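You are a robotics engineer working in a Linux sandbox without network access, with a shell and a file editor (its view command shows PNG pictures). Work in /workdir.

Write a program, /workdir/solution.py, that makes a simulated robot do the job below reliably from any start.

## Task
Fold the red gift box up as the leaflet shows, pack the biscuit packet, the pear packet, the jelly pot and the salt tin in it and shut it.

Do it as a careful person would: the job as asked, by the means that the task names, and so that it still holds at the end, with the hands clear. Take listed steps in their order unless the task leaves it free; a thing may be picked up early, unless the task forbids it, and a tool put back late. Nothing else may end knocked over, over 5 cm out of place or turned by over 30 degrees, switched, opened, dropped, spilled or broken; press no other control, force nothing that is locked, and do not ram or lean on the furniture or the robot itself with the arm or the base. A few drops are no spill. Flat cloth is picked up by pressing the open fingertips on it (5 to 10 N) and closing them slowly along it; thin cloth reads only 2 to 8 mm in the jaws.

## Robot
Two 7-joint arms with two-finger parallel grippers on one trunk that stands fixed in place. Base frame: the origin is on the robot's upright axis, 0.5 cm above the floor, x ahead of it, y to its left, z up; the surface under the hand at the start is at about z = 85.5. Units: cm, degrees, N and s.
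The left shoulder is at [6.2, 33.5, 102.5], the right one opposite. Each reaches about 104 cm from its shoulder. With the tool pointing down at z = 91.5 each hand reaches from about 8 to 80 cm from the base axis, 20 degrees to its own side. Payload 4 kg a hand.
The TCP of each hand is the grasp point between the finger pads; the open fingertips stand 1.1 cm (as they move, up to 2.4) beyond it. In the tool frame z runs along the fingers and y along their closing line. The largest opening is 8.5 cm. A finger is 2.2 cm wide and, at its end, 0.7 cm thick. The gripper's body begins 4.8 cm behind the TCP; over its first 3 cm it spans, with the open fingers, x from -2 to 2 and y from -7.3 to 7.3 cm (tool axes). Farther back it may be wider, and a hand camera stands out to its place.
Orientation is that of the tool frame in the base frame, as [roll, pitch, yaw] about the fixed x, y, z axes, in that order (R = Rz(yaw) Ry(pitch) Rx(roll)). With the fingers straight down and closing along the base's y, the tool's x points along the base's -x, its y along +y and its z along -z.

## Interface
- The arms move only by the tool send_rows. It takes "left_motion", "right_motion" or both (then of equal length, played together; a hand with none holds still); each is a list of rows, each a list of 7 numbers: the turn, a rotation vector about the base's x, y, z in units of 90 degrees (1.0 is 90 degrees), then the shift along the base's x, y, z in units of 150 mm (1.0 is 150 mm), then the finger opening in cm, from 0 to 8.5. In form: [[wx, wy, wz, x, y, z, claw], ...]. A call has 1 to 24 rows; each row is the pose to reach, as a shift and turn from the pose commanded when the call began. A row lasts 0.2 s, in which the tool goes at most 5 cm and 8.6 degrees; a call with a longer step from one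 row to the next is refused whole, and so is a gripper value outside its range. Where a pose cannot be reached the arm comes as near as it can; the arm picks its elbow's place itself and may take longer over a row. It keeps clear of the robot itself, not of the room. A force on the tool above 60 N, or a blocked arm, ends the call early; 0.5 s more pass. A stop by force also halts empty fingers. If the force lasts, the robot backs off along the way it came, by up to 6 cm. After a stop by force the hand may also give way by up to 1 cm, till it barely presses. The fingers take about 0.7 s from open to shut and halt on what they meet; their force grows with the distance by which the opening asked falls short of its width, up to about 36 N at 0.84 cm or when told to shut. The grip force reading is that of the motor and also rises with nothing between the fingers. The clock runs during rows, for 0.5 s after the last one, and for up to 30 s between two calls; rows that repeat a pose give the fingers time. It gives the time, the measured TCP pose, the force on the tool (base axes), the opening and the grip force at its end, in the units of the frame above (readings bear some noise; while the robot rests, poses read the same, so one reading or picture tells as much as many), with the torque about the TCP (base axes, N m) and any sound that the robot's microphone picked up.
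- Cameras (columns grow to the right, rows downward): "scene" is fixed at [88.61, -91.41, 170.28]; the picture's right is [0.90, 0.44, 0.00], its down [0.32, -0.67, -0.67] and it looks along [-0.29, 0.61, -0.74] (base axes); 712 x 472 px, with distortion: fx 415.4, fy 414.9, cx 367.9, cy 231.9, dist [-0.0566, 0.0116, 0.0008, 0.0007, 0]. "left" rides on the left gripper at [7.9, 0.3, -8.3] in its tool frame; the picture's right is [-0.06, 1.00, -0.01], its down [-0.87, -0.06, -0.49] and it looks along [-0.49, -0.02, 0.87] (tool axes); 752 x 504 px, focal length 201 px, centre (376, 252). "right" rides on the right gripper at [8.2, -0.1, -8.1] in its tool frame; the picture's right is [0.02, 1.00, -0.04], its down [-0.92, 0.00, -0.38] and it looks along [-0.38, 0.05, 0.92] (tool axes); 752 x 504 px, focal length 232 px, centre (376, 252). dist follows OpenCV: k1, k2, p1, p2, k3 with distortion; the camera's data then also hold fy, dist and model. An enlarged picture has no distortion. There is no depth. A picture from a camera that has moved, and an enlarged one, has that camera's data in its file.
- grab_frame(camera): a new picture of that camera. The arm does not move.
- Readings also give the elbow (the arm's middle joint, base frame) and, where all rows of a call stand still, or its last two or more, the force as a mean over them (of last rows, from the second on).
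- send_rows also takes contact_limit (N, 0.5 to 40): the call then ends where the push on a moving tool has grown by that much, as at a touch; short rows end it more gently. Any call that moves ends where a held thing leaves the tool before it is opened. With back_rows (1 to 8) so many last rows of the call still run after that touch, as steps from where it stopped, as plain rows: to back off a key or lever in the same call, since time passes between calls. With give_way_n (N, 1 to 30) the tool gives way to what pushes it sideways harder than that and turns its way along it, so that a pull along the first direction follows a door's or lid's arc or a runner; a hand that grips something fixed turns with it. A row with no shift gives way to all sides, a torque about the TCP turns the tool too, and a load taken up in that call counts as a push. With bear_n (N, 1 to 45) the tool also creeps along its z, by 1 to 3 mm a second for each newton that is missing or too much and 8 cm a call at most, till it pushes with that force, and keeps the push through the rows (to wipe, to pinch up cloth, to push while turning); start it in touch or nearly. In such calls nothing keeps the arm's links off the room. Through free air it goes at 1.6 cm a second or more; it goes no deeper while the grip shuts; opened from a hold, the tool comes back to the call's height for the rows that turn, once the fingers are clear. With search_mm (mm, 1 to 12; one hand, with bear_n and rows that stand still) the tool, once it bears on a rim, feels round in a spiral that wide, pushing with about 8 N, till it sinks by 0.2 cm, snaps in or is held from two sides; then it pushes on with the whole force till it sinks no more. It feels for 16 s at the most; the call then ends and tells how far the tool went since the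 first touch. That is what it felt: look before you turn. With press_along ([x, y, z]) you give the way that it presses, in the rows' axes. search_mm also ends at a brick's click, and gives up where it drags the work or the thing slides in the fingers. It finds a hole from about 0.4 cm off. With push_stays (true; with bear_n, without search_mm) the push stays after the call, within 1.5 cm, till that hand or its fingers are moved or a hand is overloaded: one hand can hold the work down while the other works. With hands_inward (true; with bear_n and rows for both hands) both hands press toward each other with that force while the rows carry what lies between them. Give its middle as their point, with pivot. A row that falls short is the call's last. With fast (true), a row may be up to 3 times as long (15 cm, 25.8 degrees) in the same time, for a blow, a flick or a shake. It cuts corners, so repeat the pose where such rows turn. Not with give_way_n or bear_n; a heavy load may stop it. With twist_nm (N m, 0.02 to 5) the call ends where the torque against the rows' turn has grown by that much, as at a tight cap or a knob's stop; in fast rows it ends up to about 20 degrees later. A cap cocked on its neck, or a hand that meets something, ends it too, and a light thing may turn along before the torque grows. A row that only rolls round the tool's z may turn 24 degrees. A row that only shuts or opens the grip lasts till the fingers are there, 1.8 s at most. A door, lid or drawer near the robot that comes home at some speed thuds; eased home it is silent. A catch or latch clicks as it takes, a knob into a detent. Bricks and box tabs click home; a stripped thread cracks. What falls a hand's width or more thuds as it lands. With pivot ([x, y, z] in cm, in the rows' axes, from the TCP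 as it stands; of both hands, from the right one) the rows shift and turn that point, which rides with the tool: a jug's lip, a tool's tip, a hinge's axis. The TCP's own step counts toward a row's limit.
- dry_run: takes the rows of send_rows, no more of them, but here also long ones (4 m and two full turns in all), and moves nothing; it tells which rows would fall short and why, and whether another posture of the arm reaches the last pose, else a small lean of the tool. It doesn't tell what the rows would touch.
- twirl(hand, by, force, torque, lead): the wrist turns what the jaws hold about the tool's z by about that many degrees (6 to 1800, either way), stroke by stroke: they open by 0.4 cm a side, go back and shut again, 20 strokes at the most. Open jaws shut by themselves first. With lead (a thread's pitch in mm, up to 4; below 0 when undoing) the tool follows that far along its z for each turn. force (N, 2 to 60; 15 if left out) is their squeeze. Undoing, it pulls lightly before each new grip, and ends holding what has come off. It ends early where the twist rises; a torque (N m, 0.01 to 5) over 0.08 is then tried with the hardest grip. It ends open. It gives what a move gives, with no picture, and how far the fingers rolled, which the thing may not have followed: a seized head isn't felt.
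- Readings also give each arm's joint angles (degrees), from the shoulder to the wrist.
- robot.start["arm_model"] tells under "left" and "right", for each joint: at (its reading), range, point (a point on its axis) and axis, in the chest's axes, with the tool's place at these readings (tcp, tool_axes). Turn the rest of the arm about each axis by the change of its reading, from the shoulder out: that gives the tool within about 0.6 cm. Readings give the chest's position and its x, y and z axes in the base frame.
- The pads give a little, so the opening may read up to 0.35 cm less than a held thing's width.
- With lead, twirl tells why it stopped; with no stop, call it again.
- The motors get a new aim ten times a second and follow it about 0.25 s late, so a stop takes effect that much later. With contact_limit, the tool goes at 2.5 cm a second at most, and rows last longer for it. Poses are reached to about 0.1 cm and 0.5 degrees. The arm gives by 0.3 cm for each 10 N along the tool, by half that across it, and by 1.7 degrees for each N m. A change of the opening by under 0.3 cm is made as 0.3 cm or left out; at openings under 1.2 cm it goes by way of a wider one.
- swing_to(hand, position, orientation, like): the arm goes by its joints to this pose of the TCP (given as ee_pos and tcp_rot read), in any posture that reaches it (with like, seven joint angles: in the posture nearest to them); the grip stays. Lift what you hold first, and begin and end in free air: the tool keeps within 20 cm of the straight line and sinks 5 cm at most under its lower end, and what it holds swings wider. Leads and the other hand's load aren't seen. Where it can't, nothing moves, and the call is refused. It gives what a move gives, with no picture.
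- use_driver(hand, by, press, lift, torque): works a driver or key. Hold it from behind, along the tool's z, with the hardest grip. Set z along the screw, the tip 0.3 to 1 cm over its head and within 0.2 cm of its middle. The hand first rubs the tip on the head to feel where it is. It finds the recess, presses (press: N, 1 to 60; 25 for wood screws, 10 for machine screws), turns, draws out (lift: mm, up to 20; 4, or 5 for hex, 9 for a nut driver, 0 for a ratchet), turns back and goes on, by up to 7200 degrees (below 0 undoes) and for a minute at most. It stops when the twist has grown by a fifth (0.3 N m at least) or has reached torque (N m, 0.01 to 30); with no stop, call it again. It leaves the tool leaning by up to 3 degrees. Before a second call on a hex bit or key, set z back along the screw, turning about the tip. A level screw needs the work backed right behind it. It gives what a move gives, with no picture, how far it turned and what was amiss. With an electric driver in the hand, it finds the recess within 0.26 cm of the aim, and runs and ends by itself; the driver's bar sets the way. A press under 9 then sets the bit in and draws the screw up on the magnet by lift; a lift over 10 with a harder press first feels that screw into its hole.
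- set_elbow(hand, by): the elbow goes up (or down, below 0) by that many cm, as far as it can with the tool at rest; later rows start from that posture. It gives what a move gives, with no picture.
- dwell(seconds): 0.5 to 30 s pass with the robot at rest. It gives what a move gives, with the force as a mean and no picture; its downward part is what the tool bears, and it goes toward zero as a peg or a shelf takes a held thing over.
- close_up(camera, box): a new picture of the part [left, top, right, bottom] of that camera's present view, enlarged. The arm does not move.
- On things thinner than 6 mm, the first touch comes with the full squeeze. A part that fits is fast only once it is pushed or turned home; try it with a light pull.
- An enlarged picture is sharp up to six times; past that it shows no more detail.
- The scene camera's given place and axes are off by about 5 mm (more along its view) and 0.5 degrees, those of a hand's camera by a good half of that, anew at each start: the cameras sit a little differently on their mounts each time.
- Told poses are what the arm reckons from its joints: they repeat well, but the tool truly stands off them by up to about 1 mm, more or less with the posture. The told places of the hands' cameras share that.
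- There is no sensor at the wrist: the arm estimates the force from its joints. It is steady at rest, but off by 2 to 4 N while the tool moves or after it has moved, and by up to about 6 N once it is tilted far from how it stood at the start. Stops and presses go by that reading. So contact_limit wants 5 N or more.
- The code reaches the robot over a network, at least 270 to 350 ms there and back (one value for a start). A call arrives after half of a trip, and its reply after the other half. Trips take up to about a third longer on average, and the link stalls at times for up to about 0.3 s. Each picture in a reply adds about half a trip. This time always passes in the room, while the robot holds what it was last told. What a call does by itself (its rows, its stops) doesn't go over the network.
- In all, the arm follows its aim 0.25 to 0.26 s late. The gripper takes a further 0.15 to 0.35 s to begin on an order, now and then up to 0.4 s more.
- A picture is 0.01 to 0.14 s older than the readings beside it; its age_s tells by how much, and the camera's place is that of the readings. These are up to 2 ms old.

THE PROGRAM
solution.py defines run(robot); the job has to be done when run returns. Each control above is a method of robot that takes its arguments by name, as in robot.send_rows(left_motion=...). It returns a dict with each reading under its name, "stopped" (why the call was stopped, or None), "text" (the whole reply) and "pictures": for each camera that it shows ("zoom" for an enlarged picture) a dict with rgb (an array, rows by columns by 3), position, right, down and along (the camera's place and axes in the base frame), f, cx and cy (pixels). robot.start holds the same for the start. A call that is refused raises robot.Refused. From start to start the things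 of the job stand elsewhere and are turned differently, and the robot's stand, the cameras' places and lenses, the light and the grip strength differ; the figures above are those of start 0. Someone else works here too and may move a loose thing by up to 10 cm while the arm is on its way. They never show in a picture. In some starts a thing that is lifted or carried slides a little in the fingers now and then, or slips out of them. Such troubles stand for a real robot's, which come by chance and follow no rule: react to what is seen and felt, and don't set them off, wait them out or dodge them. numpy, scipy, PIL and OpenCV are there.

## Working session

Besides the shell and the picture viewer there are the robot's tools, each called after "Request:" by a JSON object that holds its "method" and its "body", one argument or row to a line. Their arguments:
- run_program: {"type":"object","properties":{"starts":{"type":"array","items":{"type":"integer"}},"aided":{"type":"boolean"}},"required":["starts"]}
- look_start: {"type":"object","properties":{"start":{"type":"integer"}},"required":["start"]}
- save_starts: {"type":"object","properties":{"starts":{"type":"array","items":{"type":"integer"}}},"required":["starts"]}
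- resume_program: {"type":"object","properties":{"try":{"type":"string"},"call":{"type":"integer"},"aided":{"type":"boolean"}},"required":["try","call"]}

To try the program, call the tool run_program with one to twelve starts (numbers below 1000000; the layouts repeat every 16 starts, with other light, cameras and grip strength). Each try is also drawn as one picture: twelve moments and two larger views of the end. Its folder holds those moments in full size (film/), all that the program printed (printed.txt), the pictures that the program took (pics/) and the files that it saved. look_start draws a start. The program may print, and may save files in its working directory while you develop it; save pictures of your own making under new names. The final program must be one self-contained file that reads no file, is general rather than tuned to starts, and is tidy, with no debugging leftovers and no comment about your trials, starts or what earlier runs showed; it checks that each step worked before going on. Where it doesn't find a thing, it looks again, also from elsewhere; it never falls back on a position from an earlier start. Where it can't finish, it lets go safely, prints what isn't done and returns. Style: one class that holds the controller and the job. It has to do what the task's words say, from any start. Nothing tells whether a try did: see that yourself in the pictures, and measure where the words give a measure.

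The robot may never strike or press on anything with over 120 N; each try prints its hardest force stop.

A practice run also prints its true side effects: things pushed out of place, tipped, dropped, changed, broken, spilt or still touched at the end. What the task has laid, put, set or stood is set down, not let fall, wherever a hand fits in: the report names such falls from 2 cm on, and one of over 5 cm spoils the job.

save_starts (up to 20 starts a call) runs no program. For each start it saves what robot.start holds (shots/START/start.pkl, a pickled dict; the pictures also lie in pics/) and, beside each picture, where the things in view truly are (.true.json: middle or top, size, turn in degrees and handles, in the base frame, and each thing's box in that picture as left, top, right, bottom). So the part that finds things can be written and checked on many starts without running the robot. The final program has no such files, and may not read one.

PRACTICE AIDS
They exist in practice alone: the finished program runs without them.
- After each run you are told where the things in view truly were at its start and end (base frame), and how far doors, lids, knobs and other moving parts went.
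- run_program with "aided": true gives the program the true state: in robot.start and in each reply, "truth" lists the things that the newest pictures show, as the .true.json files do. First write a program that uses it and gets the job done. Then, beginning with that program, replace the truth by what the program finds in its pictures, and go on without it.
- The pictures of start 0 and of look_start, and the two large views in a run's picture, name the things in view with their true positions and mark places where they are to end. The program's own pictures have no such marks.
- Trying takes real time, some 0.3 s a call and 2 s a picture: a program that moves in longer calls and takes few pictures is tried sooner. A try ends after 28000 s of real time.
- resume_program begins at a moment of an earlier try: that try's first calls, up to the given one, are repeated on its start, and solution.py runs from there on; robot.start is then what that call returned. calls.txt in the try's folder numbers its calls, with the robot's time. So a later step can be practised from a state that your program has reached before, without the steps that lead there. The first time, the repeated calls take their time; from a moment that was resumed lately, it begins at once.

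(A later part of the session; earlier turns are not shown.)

Request:
{"method": "run_program", "body": {
  "starts": [49,50,53,54,55,56,57,58,59,60,61,63],
  "aided": true
}}

```text
start 49: the program ran to its end; ended at 899 s after 398 calls; force stops 0; side effects: none; picture: runs/055_start49/film.png
truly, at the start (base frame, cm): red gift box middle [44.8, -17.8, 85.6], turned -115.0 degrees; biscuit packet middle [51.8, 12.4, 88.1], turned -133.0 degrees; red gift box inside top [45.2, -18.0, 85.7], turned -115.0 degrees; pear packet middle [52.6, 23.0, 88.0], turned 176.0 degrees; jelly pot middle [42.5, 24.2, 88.3], turned 106.0 degrees; salt tin middle [41.9, 13.4, 88.1], turned 12.0 degrees; red gift box front wall middle [36.7, -13.9, 85.6], turned to 0.0 degrees (shut 90.0, open 0.0); serving board middle [49.1, 17.2, 86.1], turned -99.0 degrees; red gift box back wall middle [53.0, -21.7, 85.6], turned to -0.0 degrees (shut 90.0, open 0.0); red gift box left outer wall middle [50.4, -6.1, 85.6], turned to 0.0 degrees (shut 90.0, open 0.0); red gift box right outer wall middle [39.2, -29.5, 85.6], turned to 0.0 degrees (shut 90.0, open 0.0); red gift box left front ear middle [42.2, -2.7, 85.6], turned to -0.0 degrees (shut 90.0, open 0.0); red gift box right front ear middle [31.4, -25.3, 85.6], turned to -0.0 degrees (shut 90.0, open 0.0); red gift box left wall top middle [51.7, -3.2, 85.6], turned to 0.0 degrees (shut 90.0, open 0.0); red gift box right wall top middle [37.9, -32.4, 85.6], turned to 0.0 degrees (shut 90.0, open 0.0); red gift box left back ear middle [58.2, -10.3, 85.6], turned to 0.0 degrees (shut 90.0, open 0.0)
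truly, at the end (base frame, cm): serving board middle [49.1, 17.2, 86.1], turned -99.0 degrees; red gift box left wall top middle [51.2, -4.3, 91.4], turned to 90.0 degrees (shut 90.0, open 0.0); red gift box left outer wall middle [51.2, -4.1, 88.5], turned to 89.6 degrees (shut 90.0, open 0.0); red gift box left lid wing middle [50.9, -4.9, 89.0], turned to 90.4 degrees (shut 90.0, open 0.0); red gift box left inner wall middle [51.1, -4.5, 88.6], turned to 90.0 degrees (shut 90.0, open 0.0); juice glass middle [65.5, 6.5, 89.9], turned 44.0 degrees; red gift box right wall top middle [44.9, -23.0, 91.4], turned to 89.6 degrees (shut 90.0, open 0.0); juice glass middle [66.6, 18.7, 89.9], turned 114.0 degrees; red gift box right lid wing middle [45.0, -22.4, 89.0], turned to 89.5 degrees (shut 90.0, open 0.0); red gift box right outer wall middle [44.8, -23.2, 88.5], turned to 89.6 degrees (shut 90.0, open 0.0); red gift box right inner wall middle [45.0, -22.8, 88.6], turned to 90.7 degrees (shut 90.0, open 0.0); red gift box lid middle [48.1, -13.7, 91.2], turned to 91.4 degrees (shut 90.0, open 0.0); red gift box front wall middle [42.2, -11.7, 88.5], turned to 89.6 degrees (shut 90.0, open 0.0); red gift box tuck flap middle [42.4, -11.8, 88.4], turned to 88.1 degrees (shut 90.0, open 0.0); red gift box back wall middle [53.8, -15.6, 88.5], turned to 90.6 degrees (shut 90.0, open 0.0); walnut middle [61.1, -49.6, 87.4], turned 137.0 degrees
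truly, parts that move: red gift box front wall turns from 90 (shut) to 0 (open) degrees: 0 at the start, 0 to 150.5 on the way, 89.6 at the end; red gift box back wall turns from 90 (shut) to 0 (open) degrees: -0 at the start, -0 to 91.8 on the way, 90.6 at the end; red gift box left outer wall turns from 90 (shut) to 0 (open) degrees: 0 at the start, -0.3 to 90.4 on the way, 89.6 at the end; red gift box right outer wall turns from 90 (shut) to 0 (open) degrees: 0 at the start, 0 to 90.4 on the way, 89.6 at the end; red gift box left front ear turns from 90 (shut) to 0 (open) degrees: -0 at the start, -28.8 to 149.7 on the way, 89.5 at the end; red gift box right front ear turns from 90 (shut) to 0 (open) degrees: -0 at the start, -28.8 to 149.5 on the way, 89.5 at the end; red gift box left wall top turns from 90 (shut) to 0 (open) degrees: 0 at the start, 0 to 103.8 on the way, 90 at the end; red gift box right wall top turns from 90 (shut) to 0 (open) degrees: 0 at the start, 0 to 103.9 on the way, 89.6 at the end
The box is folded, packed and shut.

start 50: the program ran to its end; ended at 875 s after 380 calls; force stops 0; side effects: none; picture: runs/055_start50/film.png
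truly, at the start (base frame, cm): red gift box middle [42.5, -22.0, 86.6], turned -99.0 degrees; biscuit packet middle [53.6, 4.9, 88.9], turned 146.0 degrees; red gift box inside top [42.9, -22.0, 86.7], turned -99.0 degrees; pear packet middle [44.0, 7.4, 88.9], turned 95.0 degrees; jelly pot middle [54.5, 16.2, 89.4], turned 53.0 degrees; salt tin middle [47.8, 19.1, 89.1], turned 7.0 degrees; serving board middle [50.8, 11.2, 87.1], turned 169.0 degrees; red gift box front wall middle [33.6, -20.6, 86.6], turned to 0.0 degrees (shut 90.0, open 0.0); red gift box left front ear middle [35.7, -8.2, 86.6], turned to -0.0 degrees (shut 90.0, open 0.0); red gift box left inner wall middle [45.5, -3.0, 86.6], turned to 0.0 degrees (shut 90.0, open 0.0); red gift box left outer wall middle [44.5, -9.1, 86.6], turned to 0.0 degrees (shut 90.0, open 0.0); red gift box left wall top middle [45.0, -6.0, 86.6], turned to 0.0 degrees (shut 90.0, open 0.0); red gift box right front ear middle [31.8, -33.0, 86.6], turned to -0.0 degrees (shut 90.0, open 0.0); red gift box back wall middle [51.4, -23.4, 86.6], turned to -0.0 degrees (shut 90.0, open 0.0); red gift box left back ear middle [53.2, -11.0, 86.6], turned to 0.0 degrees (shut 90.0, open 0.0); red gift box right outer wall middle [40.5, -34.8, 86.6], turned to 0.0 degrees (shut 90.0, open 0.0)
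truly, at the end (base frame, cm): red gift box middle [42.4, -19.9, 86.6], turned -134.0 degrees; biscuit packet middle [46.9, -15.9, 87.9], turned 134.0 degrees; red gift box inside top [42.7, -20.2, 86.7], turned -134.0 degrees; pear packet middle [38.3, -24.9, 87.9], turned 137.0 degrees; jelly pot middle [44.2, -22.2, 88.4], turned 52.0 degrees; salt tin middle [47.8, 19.3, 89.1], turned 5.0 degrees; serving board middle [50.8, 11.2, 87.1], turned 169.0 degrees; juice glass middle [67.7, 16.5, 90.8], turned 104.0 degrees; raclette cheese slice middle [49.6, 40.5, 87.3]; cheese plate middle [45.9, 40.9, 86.9], turned 85.0 degrees; raclette cheese slice middle [42.1, 41.2, 87.3]; red gift box tuck flap middle [49.3, -26.6, 105.4], turned to 60.5 degrees (shut 90.0, open 0.0); red gift box right lid wing middle [40.8, -31.2, 98.9], turned to 91.3 degrees (shut 90.0, open 0.0); raclette pan middle [60.2, 36.7, 87.5], turned -5.0 degrees; juice glass middle [64.0, 1.9, 90.8], turned 73.0 degrees; red gift box lid middle [48.6, -26.0, 97.8], turned to -23.6 degrees (shut 90.0, open 0.0)
truly, parts that move: red gift box front wall turns from 90 (shut) to 0 (open) degrees: 0 at the start, 0 to 150.7 on the way, 89.6 at the end; red gift box left front ear turns from 90 (shut) to 0 (open) degrees: -0 at the start, -29.9 to 149.8 on the way, 89.5 at the end; red gift box left inner wall turns from 90 (shut) to 0 (open) degrees: 0 at the start, -6 to 105.5 on the way, 88.8 at the end; red gift box left outer wall turns from 90 (shut) to 0 (open) degrees: 0 at the start, -13.1 to 91.1 on the way, 89.6 at the end; red gift box left wall top turns from 90 (shut) to 0 (open) degrees: 0 at the start, -6.6 to 103.9 on the way, 91.3 at the end; red gift box right front ear turns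 from 90 (shut) to 0 (open) degrees: -0 at the start, -29.9 to 148.6 on the way, 89.5 at the end; red gift box back wall turns from 90 (shut) to 0 (open) degrees: -0 at the start, -0 to 91.8 on the way, 89.2 at the end; red gift box left back ear turns from 90 (shut) to 0 (open) degrees: 0 at the start, 0 to 152.6 on the way, 89.5 at the end
Stopped: the way of the salt tin is blocked. Not done: pack the salt tin, shut the box.

start 53: the program ran to its end; ended at 918 s after 405 calls; force stops 0; side effects: none; picture: runs/055_start53/film.png
truly, at the start (base frame, cm): red gift box middle [49.8, -20.2, 86.3], turned -71.0 degrees; biscuit packet middle [54.8, 17.4, 88.6], turned 27.0 degrees; red gift box inside top [50.2, -20.0, 86.4], turned -71.0 degrees; pear packet middle [52.3, 8.9, 88.5], turned 43.0 degrees; jelly pot middle [43.6, 6.4, 88.8], turned 179.0 degrees; salt tin middle [41.1, 15.6, 88.7], turned 34.0 degrees; serving board middle [50.2, 12.5, 86.7], turned -83.0 degrees; red gift box front wall middle [41.3, -23.2, 86.3], turned to 0.0 degrees (shut 90.0, open 0.0); red gift box left front ear middle [37.3, -11.3, 86.3], turned to -0.0 degrees (shut 90.0, open 0.0); red gift box left outer wall middle [45.5, -7.9, 86.3], turned to 0.0 degrees (shut 90.0, open 0.0); red gift box right front ear middle [45.6, -34.9, 86.3], turned to -0.0 degrees (shut 90.0, open 0.0); red gift box left inner wall middle [43.4, -2.0, 86.3], turned to 0.0 degrees (shut 90.0, open 0.0); red gift box left wall top middle [44.4, -5.0, 86.3], turned to 0.0 degrees (shut 90.0, open 0.0); red gift box right outer wall middle [54.1, -32.4, 86.3], turned to 0.0 degrees (shut 90.0, open 0.0); red gift box back wall middle [58.3, -17.2, 86.3], turned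 to -0.0 degrees (shut 90.0, open 0.0); raclette cheese slice middle [41.9, 37.7, 86.9]
truly, at the end (base frame, cm): serving board middle [50.2, 12.5, 86.7], turned -83.0 degrees; red gift box left wall top middle [53.3, -10.3, 92.1], turned to 92.5 degrees (shut 90.0, open 0.0); red gift box left outer wall middle [53.4, -10.1, 89.2], turned to 89.6 degrees (shut 90.0, open 0.0); red gift box right wall top middle [47.8, -29.3, 92.1], turned to 89.9 degrees (shut 90.0, open 0.0); red gift box left lid wing middle [53.0, -11.0, 89.7], turned to 93.6 degrees (shut 90.0, open 0.0); red gift box left inner wall middle [53.2, -10.5, 89.2], turned to 87.5 degrees (shut 90.0, open 0.0); juice glass middle [69.0, 4.8, 90.2], turned 90.0 degrees; red gift box right lid wing middle [47.9, -28.7, 89.7], turned to 89.1 degrees (shut 90.0, open 0.0); red gift box right outer wall middle [47.7, -29.5, 89.2], turned to 89.6 degrees (shut 90.0, open 0.0); red gift box right inner wall middle [47.9, -29.0, 89.2], turned to 90.3 degrees (shut 90.0, open 0.0); juice glass middle [67.7, 18.8, 90.2], turned 69.0 degrees; red gift box lid middle [50.6, -19.8, 91.9], turned to 91.5 degrees (shut 90.0, open 0.0); red gift box front wall middle [44.7, -18.1, 89.1], turned to 89.5 degrees (shut 90.0, open 0.0); red gift box tuck flap middle [44.9, -18.1, 89.0], turned to 88.1 degrees (shut 90.0, open 0.0); red gift box back wall middle [56.4, -21.5, 89.2], turned to 90.5 degrees (shut 90.0, open 0.0); walnut middle [68.5, -52.7, 88.0], turned 144.0 degrees
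truly, parts that move: red gift box front wall turns from 90 (shut) to 0 (open) degrees: 0 at the start, 0 to 149.8 on the way, 89.5 at the end; red gift box left front ear turns from 90 (shut) to 0 (open) degrees: -0 at the start, -27.7 to 152.4 on the way, 89.5 at the end; red gift box left outer wall turns from 90 (shut) to 0 (open) degrees: 0 at the start, 0 to 90.4 on the way, 89.6 at the end; red gift box right front ear turns from 90 (shut) to 0 (open) degrees: -0 at the start, -27.7 to 149.6 on the way, 89.5 at the end; red gift box left inner wall turns from 90 (shut) to 0 (open) degrees: 0 at the start, 0 to 106.2 on the way, 87.5 at the end; red gift box left wall top turns from 90 (shut) to 0 (open) degrees: 0 at the start, 0 to 103.8 on the way, 92.5 at the end; red gift box right outer wall turns from 90 (shut) to 0 (open) degrees: 0 at the start, 0 to 90.4 on the way, 89.6 at the end; red gift box back wall turns from 90 (shut) to 0 (open) degrees: -0 at the start, -0 to 91.8 on the way, 90.5 at the end
The box is folded, packed and shut.

start 54: the program ran to its end; ended at 945 s after 437 calls; force stops 0; side effects: none; picture: runs/055_start54/film.png
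truly, at the start (base frame, cm): red gift box middle [48.4, -7.6, 86.8], turned -86.0 degrees; biscuit packet middle [56.4, 29.6, 89.2], turned -145.0 degrees; red gift box inside top [48.8, -7.5, 86.9], turned -86.0 degrees; pear packet middle [54.5, 21.5, 89.0], turned -22.0 degrees; jelly pot middle [42.8, 23.0, 89.5], turned 180.0 degrees; salt tin middle [45.7, 29.6, 89.3], turned 117.0 degrees; raclette cheese slice middle [49.4, 47.6, 87.5]; cheese plate middle [45.6, 47.6, 87.1], turned 90.0 degrees; raclette cheese slice middle [41.8, 47.6, 87.5]; serving board middle [51.3, 26.1, 87.3], turned -99.0 degrees; red gift box front wall middle [39.5, -8.2, 86.8], turned to 0.0 degrees (shut 90.0, open 0.0); raclette pan middle [60.2, 44.8, 87.8], turned 0.0 degrees; red gift box back wall middle [57.4, -6.9, 86.8], turned to -0.0 degrees (shut 90.0, open 0.0); red gift box right outer wall middle [49.4, -20.5, 86.8], turned to 0.0 degrees (shut 90.0, open 0.0); red gift box right front ear middle [40.5, -20.7, 86.8], turned to -0.0 degrees (shut 90.0, open 0.0); red gift box left outer wall middle [47.5, 5.4, 86.8], turned to 0.0 degrees (shut 90.0, open 0.0)
truly, at the end (base frame, cm): serving board middle [51.3, 26.1, 87.3], turned -99.0 degrees; red gift box left wall top middle [48.1, 6.1, 92.6], turned to 89.2 degrees (shut 90.0, open 0.0); red gift box left outer wall middle [48.1, 6.3, 89.7], turned to 89.6 degrees (shut 90.0, open 0.0); red gift box left lid wing middle [48.0, 5.5, 90.2], turned to 90.1 degrees (shut 90.0, open 0.0); red gift box left inner wall middle [48.1, 5.8, 89.8], turned to 90.8 degrees (shut 90.0, open 0.0); red gift box right wall top middle [47.8, -13.7, 92.6], turned to 89.9 degrees (shut 90.0, open 0.0); juice glass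 middle [68.8, 18.4, 90.7], turned 116.0 degrees; red gift box right lid wing middle [47.8, -13.1, 90.2], turned to 88.3 degrees (shut 90.0, open 0.0); red gift box right outer wall middle [47.8, -13.9, 89.7], turned to 89.6 degrees (shut 90.0, open 0.0); red gift box right inner wall middle [47.8, -13.4, 89.8], turned to 90.0 degrees (shut 90.0, open 0.0); juice glass middle [69.0, 27.6, 90.7], turned 115.0 degrees; red gift box lid middle [48.0, -3.8, 92.4], turned to 91.4 degrees (shut 90.0, open 0.0); red gift box back wall middle [54.0, -3.9, 89.7], turned to 90.5 degrees (shut 90.0, open 0.0); red gift box tuck flap middle [42.1, -3.7, 89.6], turned to 88.1 degrees (shut 90.0, open 0.0); red gift box front wall middle [41.8, -3.7, 89.7], turned to 89.4 degrees (shut 90.0, open 0.0); raclette cheese slice middle [49.4, 47.6, 87.5]
truly, parts that move: red gift box front wall turns from 90 (shut) to 0 (open) degrees: 0 at the start, 0 to 149.9 on the way, 89.4 at the end; red gift box back wall turns from 90 (shut) to 0 (open) degrees: -0 at the start, -0 to 91.8 on the way, 90.5 at the end; red gift box right outer wall turns from 90 (shut) to 0 (open) degrees: 0 at the start, 0 to 90.4 on the way, 89.6 at the end; red gift box right front ear turns from 90 (shut) to 0 (open) degrees: -0 at the start, -27.7 to 148 on the way, 89.5 at the end; red gift box left outer wall turns from 90 (shut) to 0 (open) degrees: 0 at the start, -0.3 to 90.4 on the way, 89.6 at the end; red gift box left front ear turns from 90 (shut) to 0 (open) degrees: -0 at the start, -27.7 to 152.2 on the way, 89.5 at the end; red gift box right wall top turns from 90 (shut) to 0 (open) degrees: 0 at the start, 0 to 103.8 on the way, 89.9 at the end; red gift box right back ear turns from 90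 (shut) to 0 (open) degrees: 0 at the start, 0 to 152.3 on the way, 89.6 at the end
The box is folded, packed and shut.

start 55: the program ran to its end; ended at 955 s after 433 calls; force stops 0; side effects: none; picture: runs/055_start55/film.png
truly, at the start (base frame, cm): red gift box middle [52.4, -7.1, 86.3], turned -86.0 degrees; biscuit packet middle [54.4, 29.0, 88.6], turned -18.0 degrees; red gift box inside top [52.8, -7.0, 86.4], turned -86.0 degrees; pear packet middle [57.4, 21.7, 88.6], turned 163.0 degrees; jelly pot middle [45.0, 28.7, 88.9], turned -169.0 degrees; salt tin middle [46.9, 21.4, 88.7], turned -116.0 degrees; red gift box front wall middle [43.5, -7.6, 86.3], turned to 0.0 degrees (shut 90.0, open 0.0); red gift box left front ear middle [42.8, 4.9, 86.3], turned to -0.0 degrees (shut 90.0, open 0.0); serving board middle [51.1, 24.2, 86.8], turned -77.0 degrees; red gift box left outer wall middle [51.6, 5.9, 86.3], turned to 0.0 degrees (shut 90.0, open 0.0); red gift box right front ear middle [44.4, -20.1, 86.3], turned to -0.0 degrees (shut 90.0, open 0.0); red gift box back wall middle [61.4, -6.5, 86.3], turned to -0.0 degrees (shut 90.0, open 0.0); red gift box right outer wall middle [53.3, -20.0, 86.3], turned to 0.0 degrees (shut 90.0, open 0.0); red gift box left wall top middle [51.4, 9.0, 86.3], turned to 0.0 degrees (shut 90.0, open 0.0); red gift box right wall top middle [53.5, -23.2, 86.3], turned to 0.0 degrees (shut 90.0, open 0.0); red gift box left inner wall middle [51.2, 12.1, 86.3], turned to 0.0 degrees (shut 90.0, open 0.0)
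truly, at the end (base frame, cm): serving board middle [51.1, 24.8, 86.8], turned -79.0 degrees; red gift box left wall top middle [50.2, 6.0, 92.1], turned to 91.5 degrees (shut 90.0, open 0.0); red gift box left outer wall middle [50.2, 6.2, 89.2], turned to 89.6 degrees (shut 90.0, open 0.0); red gift box left lid wing middle [50.1, 5.3, 89.7], turned to 91.6 degrees (shut 90.0, open 0.0); red gift box left inner wall middle [50.2, 5.8, 89.2], turned to 88.5 degrees (shut 90.0, open 0.0); red gift box right wall top middle [49.8, -13.7, 92.1], turned to 89.7 degrees (shut 90.0, open 0.0); juice glass middle [67.4, 11.7, 90.7], turned 106.0 degrees; juice glass middle [69.4, 22.5, 90.7], turned 112.0 degrees; red gift box right lid wing middle [49.7, -13.1, 89.7], turned to 89.6 degrees (shut 90.0, open 0.0); red gift box right outer wall middle [49.8, -14.0, 89.2], turned to 89.5 degrees (shut 90.0, open 0.0); red gift box right inner wall middle [49.8, -13.5, 89.3], turned to 89.5 degrees (shut 90.0, open 0.0); red gift box lid middle [50.1, -3.9, 91.9], turned to 91.4 degrees (shut 90.0, open 0.0); red gift box back wall middle [56.1, -4.0, 89.2], turned to 90.6 degrees (shut 90.0, open 0.0); red gift box tuck flap middle [44.1, -3.7, 89.1], turned to 88.1 degrees (shut 90.0, open 0.0); red gift box front wall middle [43.9, -3.7, 89.2], turned to 89.4 degrees (shut 90.0, open 0.0); raclette cheese slice middle [48.2, 47.8, 87.0]
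truly, parts that move: red gift box front wall turns from 90 (shut) to 0 (open) degrees: 0 at the start, 0 to 150.6 on the way, 89.4 at the end; red gift box left front ear turns from 90 (shut) to 0 (open) degrees: -0 at the start, -29.5 to 155.5 on the way, 89.5 at the end; red gift box left outer wall turns from 90 (shut) to 0 (open) degrees: 0 at the start, -0.3 to 90.5 on the way, 89.6 at the end; red gift box right front ear turns from 90 (shut) to 0 (open) degrees: -0 at the start, -29.5 to 148.3 on the way, 89.5 at the end; red gift box back wall turns from 90 (shut) to 0 (open) degrees: -0 at the start, -0 to 91.8 on the way, 90.6 at the end; red gift box right outer wall turns from 90 (shut) to 0 (open) degrees: 0 at the start, 0 to 90.4 on the way, 89.5 at the end; red gift box left wall top turns from 90 (shut) to 0 (open) degrees: 0 at the start, 0 to 103.3 on the way, 91.5 at the end; red gift box right wall top turns from 90 (shut) to 0 (open) degrees: 0 at the start, 0 to 103.9 on the way, 89.7 at the end
The box is folded, packed and shut.

start 56: the program ran to its end; ended at 1057 s after 465 calls; force stops 0; side effects: none; picture: runs/055_start56/film.png
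truly, at the start (base frame, cm): red gift box middle [48.5, -25.3, 86.4], turned -78.0 degrees; biscuit packet middle [52.4, 16.2, 88.9], turned -85.0 degrees; red gift box inside top [48.9, -25.2, 86.5], turned -78.0 degrees; pear packet middle [47.9, 9.3, 88.6], turned -4.0 degrees; jelly pot middle [39.1, 12.5, 89.1], turned 19.0 degrees; salt tin middle [42.2, 20.6, 88.8], turned -7.0 degrees; red gift box left front ear middle [37.3, -14.9, 86.4], turned to -0.0 degrees (shut 90.0, open 0.0); red gift box left outer wall middle [45.8, -12.6, 86.4], turned to 0.0 degrees (shut 90.0, open 0.0); red gift box front wall middle [39.8, -27.2, 86.4], turned to 0.0 degrees (shut 90.0, open 0.0); red gift box left wall top middle [45.2, -9.5, 86.4], turned to 0.0 degrees (shut 90.0, open 0.0); red gift box left inner wall middle [44.5, -6.5, 86.4], turned to 0.0 degrees (shut 90.0, open 0.0); red gift box left back ear middle [54.6, -11.2, 86.4], turned to 0.0 degrees (shut 90.0, open 0.0); red gift box back wall middle [57.3, -23.4, 86.4], turned to -0.0 degrees (shut 90.0, open 0.0); serving board middle [48.0, 14.4, 86.9], turned -116.0 degrees; red gift box right front ear middle [42.5, -39.4, 86.4], turned to -0.0 degrees (shut 90.0, open 0.0); red gift box right outer wall middle [51.2, -38.0, 86.4], turned to 0.0 degrees (shut 90.0, open 0.0)
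truly, at the end (base frame, cm): red gift box left wall top middle [41.8, -7.1, 92.2], turned to 90.5 degrees (shut 90.0, open 0.0); serving board middle [48.0, 14.4, 86.9], turned -116.0 degrees; red gift box left outer wall middle [41.8, -6.9, 89.3], turned to 89.6 degrees (shut 90.0, open 0.0); red gift box left lid wing middle [41.8, -7.7, 89.8], turned to 88.8 degrees (shut 90.0, open 0.0); red gift box left inner wall middle [41.8, -7.4, 89.4], turned to 89.3 degrees (shut 90.0, open 0.0); red gift box right wall top middle [45.2, -26.5, 92.2], turned to 90.8 degrees (shut 90.0, open 0.0); red gift box right lid wing middle [45.0, -25.9, 89.8], turned to 90.4 degrees (shut 90.0, open 0.0); red gift box right outer wall middle [45.3, -26.8, 89.3], turned to 89.6 degrees (shut 90.0, open 0.0); red gift box right inner wall middle [45.2, -26.3, 89.4], turned to 89.5 degrees (shut 90.0, open 0.0); juice glass middle [64.6, 6.0, 90.5], turned 111.0 degrees; red gift box lid middle [43.6, -16.8, 92.0], turned to 91.4 degrees (shut 90.0, open 0.0); red gift box back wall middle [49.5, -15.8, 89.3], turned to 90.6 degrees (shut 90.0, open 0.0); juice glass middle [67.6, 15.0, 90.5], turned 95.0 degrees; red gift box tuck flap middle [37.7, -17.8, 89.2], turned to 88.2 degrees (shut 90.0, open 0.0); red gift box front wall middle [37.5, -17.9, 89.3], turned to 89.4 degrees (shut 90.0, open 0.0); walnut middle [57.8, -53.6, 88.2], turned 136.0 degrees
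truly, parts that move: red gift box left front ear turns from 90 (shut) to 0 (open) degrees: -0 at the start, -27.7 to 150.1 on the way, 89.5 at the end; red gift box left outer wall turns from 90 (shut) to 0 (open) degrees: 0 at the start, 0 to 91 on the way, 89.6 at the end; red gift box front wall turns from 90 (shut) to 0 (open) degrees: 0 at the start, 0 to 149.9 on the way, 89.4 at the end; red gift box left wall top turns from 90 (shut) to 0 (open) degrees: 0 at the start, 0 to 103.2 on the way, 90.5 at the end; red gift box left inner wall turns from 90 (shut) to 0 (open) degrees: 0 at the start, 0 to 104.7 on the way, 89.3 at the end; red gift box left back ear turns from 90 (shut) to 0 (open) degrees: 0 at the start, 0 to 153.8 on the way, 89.6 at the end; red gift box back wall turns from 90 (shut) to 0 (open) degrees: -0 at the start, -0 to 91.8 on the way, 90.6 at the end; red gift box right front ear turns from 90 (shut) to 0 (open) degrees: -0 at the start, -27.7 to 148.7 on the way, 89.5 at the end
The box is folded, packed and shut.

start 57: the program ran to its end; ended at 886 s after 400 calls; force stops 0; side effects: none; picture: runs/055_start57/film.png
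truly, at the start (base frame, cm): red gift box middle [52.1, -17.2, 85.9], turned -95.0 degrees; biscuit packet middle [54.0, 11.8, 88.3], turned -38.0 degrees; red gift box inside top [52.5, -17.2, 86.0], turned -95.0 degrees; pear packet middle [62.5, 14.0, 88.2], turned -149.0 degrees; jelly pot middle [60.0, 21.8, 88.7], turned 1.0 degrees; salt tin middle [51.2, 24.5, 88.2], turned -26.0 degrees; red gift box front wall middle [43.2, -16.5, 85.9], turned to 0.0 degrees (shut 90.0, open 0.0); red gift box left front ear middle [44.3, -4.0, 85.9], turned to 0.0 degrees (shut 90.0, open 0.0); red gift box left outer wall middle [53.1, -4.2, 85.9], turned to 0.0 degrees (shut 90.0, open 0.0); red gift box left wall top middle [53.4, -1.1, 85.9], turned to 0.0 degrees (shut 90.0, open 0.0); serving board middle [57.7, 17.6, 86.4], turned -177.0 degrees; red gift box right front ear middle [42.3, -29.0, 85.9], turned to 0.0 degrees (shut 90.0, open 0.0); red gift box left inner wall middle [53.6, 2.0, 85.9], turned to 0.0 degrees (shut 90.0, open 0.0); red gift box back wall middle [61.1, -17.9, 85.9], turned to -0.0 degrees (shut 90.0, open 0.0); red gift box left back ear middle [61.9, -5.4, 85.9], turned to 0.0 degrees (shut 90.0, open 0.0); red gift box right outer wall middle [51.0, -30.1, 85.9], turned to 0.0 degrees (shut 90.0, open 0.0)
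truly, at the end (base frame, cm): red gift box left wall top middle [53.8, -3.5, 91.7], turned to 90.1 degrees (shut 90.0, open 0.0); serving board middle [57.7, 17.6, 86.4], turned -177.0 degrees; red gift box left outer wall middle [53.8, -3.3, 88.8], turned to 89.6 degrees (shut 90.0, open 0.0); red gift box left inner wall middle [53.8, -3.7, 88.9], turned to 89.9 degrees (shut 90.0, open 0.0); red gift box left lid wing middle [53.7, -4.2, 89.3], turned to 93.3 degrees (shut 90.0, open 0.0); red gift box right wall top middle [52.2, -23.2, 91.7], turned to 89.3 degrees (shut 90.0, open 0.0); red gift box right lid wing middle [52.2, -22.6, 89.3], turned to 89.0 degrees (shut 90.0, open 0.0); red gift box right outer wall middle [52.2, -23.4, 88.8], turned to 89.5 degrees (shut 90.0, open 0.0); red gift box right inner wall middle [52.2, -22.9, 88.9], turned to 90.0 degrees (shut 90.0, open 0.0); red gift box lid middle [53.1, -13.3, 91.5], turned to 91.5 degrees (shut 90.0, open 0.0); red gift box front wall middle [46.9, -12.8, 88.8], turned to 89.4 degrees (shut 90.0, open 0.0); red gift box tuck flap middle [47.1, -12.9, 88.7], turned to 88.0 degrees (shut 90.0, open 0.0); juice glass middle [75.0, 17.5, 90.4], turned 31.0 degrees; red gift box back wall middle [59.1, -13.8, 88.8], turned to 90.5 degrees (shut 90.0, open 0.0); raclette cheese slice middle [54.4, 38.9, 86.6]; juice glass middle [78.9, 4.1, 90.4], turned 86.0 degrees
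truly, parts that move: red gift box front wall turns from 90 (shut) to 0 (open) degrees: 0 at the start, -0.2 to 150.4 on the way, 89.4 at the end; red gift box left front ear turns from 90 (shut) to 0 (open) degrees: 0 at the start, -28.5 to 156.6 on the way, 89.5 at the end; red gift box left outer wall turns from 90 (shut) to 0 (open) degrees: 0 at the start, -0.2 to 90.5 on the way, 89.6 at the end; red gift box left wall top turns from 90 (shut) to 0 (open) degrees: 0 at the start, 0 to 103.4 on the way, 90.1 at the end; red gift box right front ear turns from 90 (shut) to 0 (open) degrees: 0 at the start, -28.5 to 147.8 on the way, 89.5 at the end; red gift box left inner wall turns from 90 (shut) to 0 (open) degrees: 0 at the start, 0 to 104.7 on the way, 89.9 at the end; red gift box back wall turns from 90 (shut) to 0 (open) degrees: -0 at the start, -0 to 91.8 on the way, 90.5 at the end; red gift box left back ear turns from 90 (shut) to 0 (open) degrees: 0 at the start, 0 to 153 on the way, 89.6 at the end
The box is folded, packed and shut.

start 58: the program did not end by itself; ended at 12845 s after 10105 calls; force stops 0; side effects: juice glass tipped; juice glass was pushed out of place; gb jelly is still touched; gb pears was dropped, not set down; pear packet was let fall 97 cm into its place; picture: runs/055_start58/film.png
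truly, at the start (base frame, cm): red gift box middle [49.6, -19.5, 86.0], turned -122.0 degrees; biscuit packet middle [55.8, 22.8, 88.3], turned -122.0 degrees; red gift box inside top [50.0, -19.7, 86.1], turned -122.0 degrees; pear packet middle [52.1, 14.1, 88.3], turned 145.0 degrees; jelly pot middle [46.6, 22.7, 88.7], turned 173.0 degrees; salt tin middle [44.6, 16.8, 88.4], turned 17.0 degrees; red gift box front wall middle [42.0, -14.8, 86.0], turned to 0.0 degrees (shut 90.0, open 0.0); red gift box right front ear middle [35.5, -25.5, 86.0], turned to -0.0 degrees (shut 90.0, open 0.0); serving board middle [49.5, 19.5, 86.5], turned -101.0 degrees; red gift box right outer wall middle [42.8, -30.5, 86.0], turned to 0.0 degrees (shut 90.0, open 0.0); red gift box right wall top middle [41.2, -33.2, 86.0], turned to 0.0 degrees (shut 90.0, open 0.0); red gift box back wall middle [57.3, -24.2, 86.0], turned to -0.0 degrees (shut 90.0, open 0.0); red gift box right inner wall middle [39.5, -35.8, 86.0], turned to 0.0 degrees (shut 90.0, open 0.0); red gift box left front ear middle [48.7, -4.2, 86.0], turned to -0.0 degrees (shut 90.0, open 0.0); red gift box right back ear middle [50.6, -34.8, 86.0], turned to 0.0 degrees (shut 90.0, open 0.0); red gift box left outer wall middle [56.5, -8.4, 86.0], turned to 0.0 degrees (shut 90.0, open 0.0)
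truly, at the end (base frame, cm): red gift box middle [87.2, -7.2, 94.0], turned -39.0 degrees; red gift box inside top [87.3, -7.1, 93.6], turned -39.0 degrees; jelly pot middle [79.6, -3.9, 88.0], turned 164.0 degrees; salt tin middle [44.6, 16.8, 88.4], turned 17.0 degrees; red gift box left inner wall middle [81.6, 1.1, 93.5], turned to 88.8 degrees (shut 90.0, open 0.0); red gift box left outer wall middle [81.2, 1.4, 93.4], turned to 89.5 degrees (shut 90.0, open 0.0); red gift box left front ear middle [80.9, 1.2, 96.8], turned to 89.5 degrees (shut 90.0, open 0.0); juice glass middle [73.4, 7.6, 89.3], turned 93.0 degrees; orange half middle [84.2, 9.1, 88.9], turned 89.0 degrees; red gift box front wall middle [88.4, -4.9, 100.3], turned to 90.2 degrees (shut 90.0, open 0.0); red gift box left lid wing middle [87.7, 8.4, 89.7], turned to 77.0 degrees (shut 90.0, open 0.0); red gift box lid middle [95.2, 2.0, 88.3], turned to -4.7 degrees (shut 90.0, open 0.0); breakfast board middle [81.6, 13.2, 86.6], turned 85.0 degrees; juice glass middle [69.7, 12.0, 90.2], turned 109.0 degrees; orange half middle [81.7, 15.1, 88.9], turned 89.0 degrees; orange half middle [82.4, 22.6, 88.9], turned 85.0 degrees
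truly, parts that move: red gift box front wall turns from 90 (shut) to 0 (open) degrees: 0 at the start, 0 to 152.1 on the way, 90.2 at the end; red gift box right front ear turns from 90 (shut) to 0 (open) degrees: -0 at the start, -36.8 to 151.6 on the way, 89.5 at the end; red gift box right outer wall turns from 90 (shut) to 0 (open) degrees: 0 at the start, 0 to 90.4 on the way, 89.5 at the end; red gift box right wall top turns from 90 (shut) to 0 (open) degrees: 0 at the start, 0 to 103.9 on the way, 89.4 at the end; red gift box back wall turns from 90 (shut) to 0 (open) degrees: -0 at the start, -0 to 91.8 on the way, 90.4 at the end; red gift box right inner wall turns from 90 (shut) to 0 (open) degrees: 0 at the start, 0 to 106.2 on the way, 89.9 at the end; red gift box left front ear turns from 90 (shut) to 0 (open) degrees: -0 at the start, -36.8 to 151.2 on the way, 89.5 at the end; red gift box right back ear turns from 90 (shut) to 0 (open) degrees: 0 at the start, 0 to 152.1 on the way, 89.5 at the end

start 59: the program ran to its end; ended at 961 s after 415 calls; force stops 0; side effects: none; picture: runs/055_start59/film.png
truly, at the start (base frame, cm): red gift box middle [48.5, -30.5, 86.4], turned -67.0 degrees; biscuit packet middle [47.3, 15.3, 89.0], turned -75.0 degrees; red gift box inside top [48.9, -30.3, 86.5], turned -67.0 degrees; pear packet middle [49.0, 7.7, 88.8], turned 12.0 degrees; jelly pot middle [37.2, 15.1, 89.2], turned 94.0 degrees; salt tin middle [37.3, 3.6, 88.9], turned -84.0 degrees; red gift box left front ear middle [35.6, -22.3, 86.4], turned to -0.0 degrees (shut 90.0, open 0.0); red gift box left outer wall middle [43.6, -18.5, 86.4], turned to 0.0 degrees (shut 90.0, open 0.0); serving board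 middle [42.5, 11.2, 87.0], turned -79.0 degrees; red gift box front wall middle [40.3, -33.9, 86.4], turned to 0.0 degrees (shut 90.0, open 0.0); red gift box left wall top middle [42.4, -15.6, 86.4], turned to 0.0 degrees (shut 90.0, open 0.0); red gift box left inner wall middle [41.2, -12.7, 86.4], turned to 0.0 degrees (shut 90.0, open 0.0); red gift box left back ear middle [51.9, -15.5, 86.4], turned to 0.0 degrees (shut 90.0, open 0.0); red gift box back wall middle [56.9, -27.0, 86.4], turned to -0.0 degrees (shut 90.0, open 0.0); red gift box right front ear middle [45.2, -45.5, 86.4], turned to -0.0 degrees (shut 90.0, open 0.0); red gift box right outer wall middle [53.5, -42.5, 86.4], turned to 0.0 degrees (shut 90.0, open 0.0)
truly, at the end (base frame, cm): serving board middle [42.5, 11.2, 87.0], turned -79.0 degrees; red gift box left wall top middle [52.5, -10.8, 92.2], turned to 95.5 degrees (shut 90.0, open 0.0); juice glass middle [63.4, 12.4, 90.7], turned 99.0 degrees; juice glass middle [62.0, -3.9, 90.7], turned 83.0 degrees; red gift box left outer wall middle [52.5, -10.6, 89.4], turned to 89.6 degrees (shut 90.0, open 0.0); red gift box left lid wing middle [52.2, -11.4, 89.9], turned to 89.7 degrees (shut 90.0, open 0.0); red gift box right wall top middle [46.5, -29.7, 92.2], turned to 93.9 degrees (shut 90.0, open 0.0); red gift box left inner wall middle [52.4, -11.1, 89.4], turned to 83.7 degrees (shut 90.0, open 0.0); red gift box right lid wing middle [46.6, -29.1, 89.9], turned to 88.9 degrees (shut 90.0, open 0.0); red gift box right outer wall middle [46.5, -29.9, 89.4], turned to 89.6 degrees (shut 90.0, open 0.0); red gift box right inner wall middle [46.6, -29.4, 89.4], turned to 86.3 degrees (shut 90.0, open 0.0); red gift box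 lid middle [49.6, -20.3, 92.0], turned to 91.5 degrees (shut 90.0, open 0.0); red gift box front wall middle [43.7, -18.4, 89.3], turned to 89.6 degrees (shut 90.0, open 0.0); red gift box tuck flap middle [43.9, -18.5, 89.2], turned to 88.0 degrees (shut 90.0, open 0.0); red gift box back wall middle [55.3, -22.1, 89.4], turned to 90.5 degrees (shut 90.0, open 0.0); orange half middle [74.1, 8.5, 89.5], turned 89.0 degrees
truly, parts that move: red gift box left front ear turns from 90 (shut) to 0 (open) degrees: -0 at the start, -29.7 to 153.1 on the way, 89.5 at the end; red gift box left outer wall turns from 90 (shut) to 0 (open) degrees: 0 at the start, 0 to 90.5 on the way, 89.6 at the end; red gift box front wall turns from 90 (shut) to 0 (open) degrees: 0 at the start, 0 to 150.6 on the way, 89.6 at the end; red gift box left wall top turns from 90 (shut) to 0 (open) degrees: 0 at the start, 0 to 103.5 on the way, 95.5 at the end; red gift box left inner wall turns from 90 (shut) to 0 (open) degrees: 0 at the start, 0 to 105.2 on the way, 83.7 at the end; red gift box left back ear turns from 90 (shut) to 0 (open) degrees: 0 at the start, 0 to 155.6 on the way, 89.5 at the end; red gift box back wall turns from 90 (shut) to 0 (open) degrees: -0 at the start, -0 to 91.8 on the way, 90.5 at the end; red gift box right front ear turns from 90 (shut) to 0 (open) degrees: -0 at the start, -29.7 to 152.7 on the way, 89.5 at the end
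The box is folded, packed and shut.

start 60: the program ran to its end; ended at 902 s after 420 calls; force stops 0; side effects: none; picture: runs/055_start60/film.png
truly, at the start (base frame, cm): red gift box middle [46.3, -19.7, 86.2], turned -86.0 degrees; biscuit packet middle [40.4, 19.9, 88.7], turned 139.0 degrees; red gift box inside top [46.7, -19.7, 86.3], turned -86.0 degrees; pear packet middle [40.0, 10.1, 88.4], turned 7.0 degrees; jelly pot middle [48.8, 9.9, 89.0], turned 89.0 degrees; salt tin middle [49.5, 17.2, 88.7], turned 173.0 degrees; serving board middle [44.6, 14.1, 86.7], turned 82.0 degrees; red gift box front wall middle [37.4, -20.3, 86.2], turned to 0.0 degrees (shut 90.0, open 0.0); red gift box left inner wall middle [45.1, -0.6, 86.2], turned to 0.0 degrees (shut 90.0, open 0.0); red gift box left outer wall middle [45.5, -6.8, 86.2], turned to 0.0 degrees (shut 90.0, open 0.0); red gift box left front ear middle [36.7, -7.8, 86.2], turned to -0.0 degrees (shut 90.0, open 0.0); juice glass middle [63.1, 19.8, 90.4], turned 98.0 degrees; red gift box left wall top middle [45.3, -3.6, 86.2], turned to 0.0 degrees (shut 90.0, open 0.0); red gift box back wall middle [55.3, -19.2, 86.2], turned to -0.0 degrees (shut 90.0, open 0.0); juice glass middle [63.2, 3.5, 90.4], turned 84.0 degrees; red gift box left back ear middle [54.4, -6.7, 86.2], turned to 0.0 degrees (shut 90.0, open 0.0)
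truly, at the end (base frame, cm): serving board middle [44.6, 14.1, 86.7], turned 82.0 degrees; red gift box left wall top middle [49.9, -5.7, 92.0], turned to 89.8 degrees (shut 90.0, open 0.0); red gift box left outer wall middle [49.9, -5.5, 89.1], turned to 89.6 degrees (shut 90.0, open 0.0); red gift box left inner wall middle [49.9, -6.0, 89.2], turned to 90.2 degrees (shut 90.0, open 0.0); red gift box left lid wing middle [49.8, -6.5, 89.6], turned to 94.1 degrees (shut 90.0, open 0.0); juice glass middle [63.2, 3.5, 90.4], turned 84.0 degrees; red gift box right wall top middle [49.3, -25.5, 92.0], turned to 89.8 degrees (shut 90.0, open 0.0); juice glass middle [63.1, 19.8, 90.4], turned 98.0 degrees; red gift box right lid wing middle [49.2, -24.9, 89.6], turned to 88.1 degrees (shut 90.0, open 0.0); red gift box right outer wall middle [49.3, -25.7, 89.1], turned to 89.6 degrees (shut 90.0, open 0.0); red gift box right inner wall middle [49.3, -25.2, 89.2], turned to 90.3 degrees (shut 90.0, open 0.0); red gift box lid middle [49.7, -15.6, 91.8], turned to 91.5 degrees (shut 90.0, open 0.0); red gift box front wall middle [43.5, -15.4, 89.1], turned to 89.5 degrees (shut 90.0, open 0.0); red gift box back wall middle [55.7, -15.8, 89.1], turned to 90.5 degrees (shut 90.0, open 0.0); walnut middle [63.3, -50.5, 88.0], turned 143.0 degrees; orange half middle [76.0, 7.6, 89.2], turned 90.0 degrees
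truly, parts that move: red gift box front wall turns from 90 (shut) to 0 (open) degrees: 0 at the start, 0 to 149.8 on the way, 89.5 at the end; red gift box left inner wall turns from 90 (shut) to 0 (open) degrees: 0 at the start, 0 to 105.8 on the way, 90.2 at the end; red gift box left outer wall turns from 90 (shut) to 0 (open) degrees: 0 at the start, 0 to 90.5 on the way, 89.6 at the end; red gift box left front ear turns from 90 (shut) to 0 (open) degrees: -0 at the start, -27.7 to 153.9 on the way, 89.5 at the end; red gift box left wall top turns from 90 (shut) to 0 (open) degrees: 0 at the start, 0 to 103.7 on the way, 89.8 at the end; red gift box back wall turns from 90 (shut) to 0 (open) degrees: -0 at the start, -0 to 91.8 on the way, 90.5 at the end; red gift box left back ear turns from 90 (shut) to 0 (open) degrees: 0 at the start, 0 to 153.3 on the way, 89.6 at the end; red gift box right outer wall turns from 90 (shut) to 0 (open) degrees: 0 at the start, 0 to 90.4 on the way, 89.6 at the end
The box is folded, packed and shut.

start 61: the program ran to its end; ended at 997 s after 431 calls; force stops 0; side effects: none; picture: runs/055_start61/film.png
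truly, at the start (base frame, cm): red gift box middle [52.7, -26.4, 85.4], turned -99.0 degrees; biscuit packet middle [61.4, 11.3, 87.8], turned -118.0 degrees; red gift box inside top [53.1, -26.5, 85.5], turned -99.0 degrees; pear packet middle [63.5, 2.0, 87.7], turned 163.0 degrees; jelly pot middle [54.2, 9.9, 88.2], turned -23.0 degrees; salt tin middle [55.0, 4.0, 87.9], turned -147.0 degrees; red gift box front wall middle [43.8, -25.0, 85.4], turned to 0.0 degrees (shut 90.0, open 0.0); red gift box right front ear middle [42.0, -37.4, 85.4], turned to -0.0 degrees (shut 90.0, open 0.0); red gift box left front ear middle [45.9, -12.7, 85.4], turned to -0.0 degrees (shut 90.0, open 0.0); red gift box right outer wall middle [50.7, -39.3, 85.4], turned to 0.0 degrees (shut 90.0, open 0.0); red gift box left outer wall middle [54.7, -13.6, 85.4], turned to 0.0 degrees (shut 90.0, open 0.0); red gift box right wall top middle [50.2, -42.4, 85.4], turned to 0.0 degrees (shut 90.0, open 0.0); red gift box left wall top middle [55.2, -10.5, 85.4], turned to 0.0 degrees (shut 90.0, open 0.0); red gift box right inner wall middle [49.7, -45.4, 85.4], turned to 0.0 degrees (shut 90.0, open 0.0); red gift box back wall middle [61.6, -27.8, 85.4], turned to -0.0 degrees (shut 90.0, open 0.0); red gift box left inner wall middle [55.6, -7.4, 85.4], turned to 0.0 degrees (shut 90.0, open 0.0)
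truly, at the end (base frame, cm): red gift box middle [52.0, -19.7, 85.4], turned -106.0 degrees; biscuit packet middle [54.2, -14.1, 86.8], turned -20.0 degrees; salt tin middle [50.0, -19.5, 86.9], turned -161.0 degrees; red gift box left lid wing middle [54.5, -10.8, 93.4], turned to 89.5 degrees (shut 90.0, open 0.0); red gift box left wall top middle [54.8, -10.2, 91.2], turned to 91.3 degrees (shut 90.0, open 0.0); serving board middle [61.0, 9.8, 85.9], turned -99.0 degrees; red gift box right lid wing middle [49.3, -28.5, 93.4], turned to 89.4 degrees (shut 90.0, open 0.0); red gift box left front ear middle [47.1, -5.2, 86.0], turned to 10.1 degrees (shut 90.0, open 0.0); red gift box tuck flap middle [46.7, -18.1, 97.5], turned to 67.7 degrees (shut 90.0, open 0.0); red gift box left outer wall middle [54.9, -10.0, 88.3], turned to 89.5 degrees (shut 90.0, open 0.0); red gift box right wall top middle [49.2, -29.2, 91.2], turned to 90.6 degrees (shut 90.0, open 0.0); red gift box lid middle [53.4, -20.1, 95.0], turned to 50.6 degrees (shut 90.0, open 0.0); red gift box right outer wall middle [49.2, -29.4, 88.3], turned to 89.6 degrees (shut 90.0, open 0.0); red gift box front wall middle [43.4, -17.2, 85.5], turned to 1.0 degrees (shut 90.0, open 0.0); juice glass middle [77.3, 12.9, 89.6], turned 82.0 degrees; raclette cheese slice middle [50.9, 34.6, 86.1]
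truly, parts that move: red gift box front wall turns from 90 (shut) to 0 (open) degrees: 0 at the start, 0 to 1.2 on the way, 1 at the end; red gift box right front ear turns from 90 (shut) to 0 (open) degrees: -0 at the start, -0 to 14.3 on the way, 1.2 at the end; red gift box left front ear turns from 90 (shut) to 0 (open) degrees: -0 at the start, -0 to 21.9 on the way, 10.1 at the end; red gift box right outer wall turns from 90 (shut) to 0 (open) degrees: 0 at the start, 0 to 90.4 on the way, 89.6 at the end; red gift box left outer wall turns from 90 (shut) to 0 (open) degrees: 0 at the start, -0.1 to 90.6 on the way, 89.5 at the end; red gift box right wall top turns from 90 (shut) to 0 (open) degrees: 0 at the start, 0 to 104.8 on the way, 90.6 at the end; red gift box left wall top turns from 90 (shut) to 0 (open) degrees: 0 at the start, 0 to 104.6 on the way, 91.3 at the end; red gift box right inner wall turns from 90 (shut) to 0 (open) degrees: 0 at the start, 0 to 105 on the way, 89.6 at the end
Stopped: the lid doesn't stay shut. Not done: shut the box.

start 63: the program ran to its end; ended at 186 s after 71 calls; force stops 0; side effects: none; picture: runs/055_start63/film.png
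truly, at the start (base frame, cm): red gift box middle [57.9, -8.7, 86.6], turned -84.0 degrees; biscuit packet middle [63.3, 31.3, 89.0], turned -157.0 degrees; red gift box inside top [58.3, -8.7, 86.7], turned -84.0 degrees; pear packet middle [60.6, 23.4, 88.9], turned 138.0 degrees; jelly pot middle [51.2, 27.3, 89.4], turned 54.0 degrees; salt tin middle [53.5, 35.8, 89.1], turned -86.0 degrees; red gift box front wall middle [49.0, -9.6, 86.6], turned to 0.0 degrees (shut 90.0, open 0.0); red gift box left front ear middle [47.8, 2.9, 86.6], turned to -0.0 degrees (shut 90.0, open 0.0); red gift box right front ear middle [50.3, -22.1, 86.6], turned to -0.0 degrees (shut 90.0, open 0.0); red gift box left outer wall middle [56.6, 4.2, 86.6], turned to 0.0 degrees (shut 90.0, open 0.0); serving board middle [57.1, 28.9, 87.1], turned -103.0 degrees; red gift box left wall top middle [56.3, 7.4, 86.6], turned to 0.0 degrees (shut 90.0, open 0.0); red gift box right outer wall middle [59.2, -21.6, 86.6], turned to 0.0 degrees (shut 90.0, open 0.0); red gift box left inner wall middle [56.0, 10.4, 86.6], turned to 0.0 degrees (shut 90.0, open 0.0); red gift box back wall middle [66.9, -7.8, 86.6], turned to -0.0 degrees (shut 90.0, open 0.0); red gift box right wall top middle [59.5, -24.7, 86.6], turned to 0.0 degrees (shut 90.0, open 0.0)
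truly, at the end (base frame, cm): red gift box middle [58.3, -8.2, 86.6], turned -83.0 degrees; biscuit packet middle [63.3, 31.3, 89.0], turned -157.0 degrees; red gift box inside top [58.7, -8.2, 86.7], turned -83.0 degrees; pear packet middle [60.6, 23.4, 88.9], turned 138.0 degrees; jelly pot middle [51.2, 27.3, 89.4], turned 54.0 degrees; salt tin middle [53.5, 35.8, 89.1], turned -86.0 degrees; red gift box left outer wall middle [56.8, 4.7, 86.6], turned to 0.0 degrees (shut 90.0, open 0.0); red gift box left back ear middle [65.6, 5.3, 86.6], turned to 0.0 degrees (shut 90.0, open 0.0); red gift box left wall top middle [56.4, 7.8, 86.6], turned to -0.0 degrees (shut 90.0, open 0.0); red gift box left inner wall middle [56.0, 10.8, 86.6], turned to -0.0 degrees (shut 90.0, open 0.0); red gift box back wall middle [67.3, -7.1, 86.6], turned to -0.0 degrees (shut 90.0, open 0.0); red gift box left front ear middle [48.0, 3.1, 86.6], turned to -0.0 degrees (shut 90.0, open 0.0); red gift box left lid wing middle [74.9, 5.3, 86.6], turned to 0.0 degrees (shut 90.0, open 0.0); red gift box front wall middle [49.4, -9.3, 86.6], turned to 1.2 degrees (shut 90.0, open 0.0); red gift box lid middle [76.1, -6.0, 86.6], turned to -0.0 degrees (shut 90.0, open 0.0); juice glass middle [77.3, 19.0, 91.1], turned 95.0 degrees
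truly, parts that move: red gift box front wall turns from 90 (shut) to 0 (open) degrees: 0 at the start, 0 to 1.2 on the way, 1.2 at the end; red gift box left front ear turns from 90 (shut) to 0 (open) degrees: -0 at the start, -0 to -0 on the way, -0 at the end; red gift box right front ear turns from 90 (shut) to 0 (open) degrees: -0 at the start, -0 to -0 on the way, 0 at the end; red gift box left outer wall turns from 90 (shut) to 0 (open) degrees: 0 at the start, 0 to 0 on the way, 0 at the end; red gift box left wall top turns from 90 (shut) to 0 (open) degrees: 0 at the start, 0 to 0 on the way, -0 at the end; red gift box right outer wall turns from 90 (shut) to 0 (open) degrees: 0 at the start, 0 to 0.1 on the way, 0 at the end; red gift box left inner wall turns from 90 (shut) to 0 (open) degrees: 0 at the start, 0 to 0 on the way, -0 at the end; red gift box back wall turns from 90 (shut) to 0 (open) degrees: -0 at the start, -0 to -0 on the way, -0 at the end
Stopped: the front panel doesn't stay folded. Not done: fold its walls, crease its lid, make room for packing, pack the biscuit packet, pack the pear packet, pack the jelly pot, pack the salt tin, shut the box.
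```

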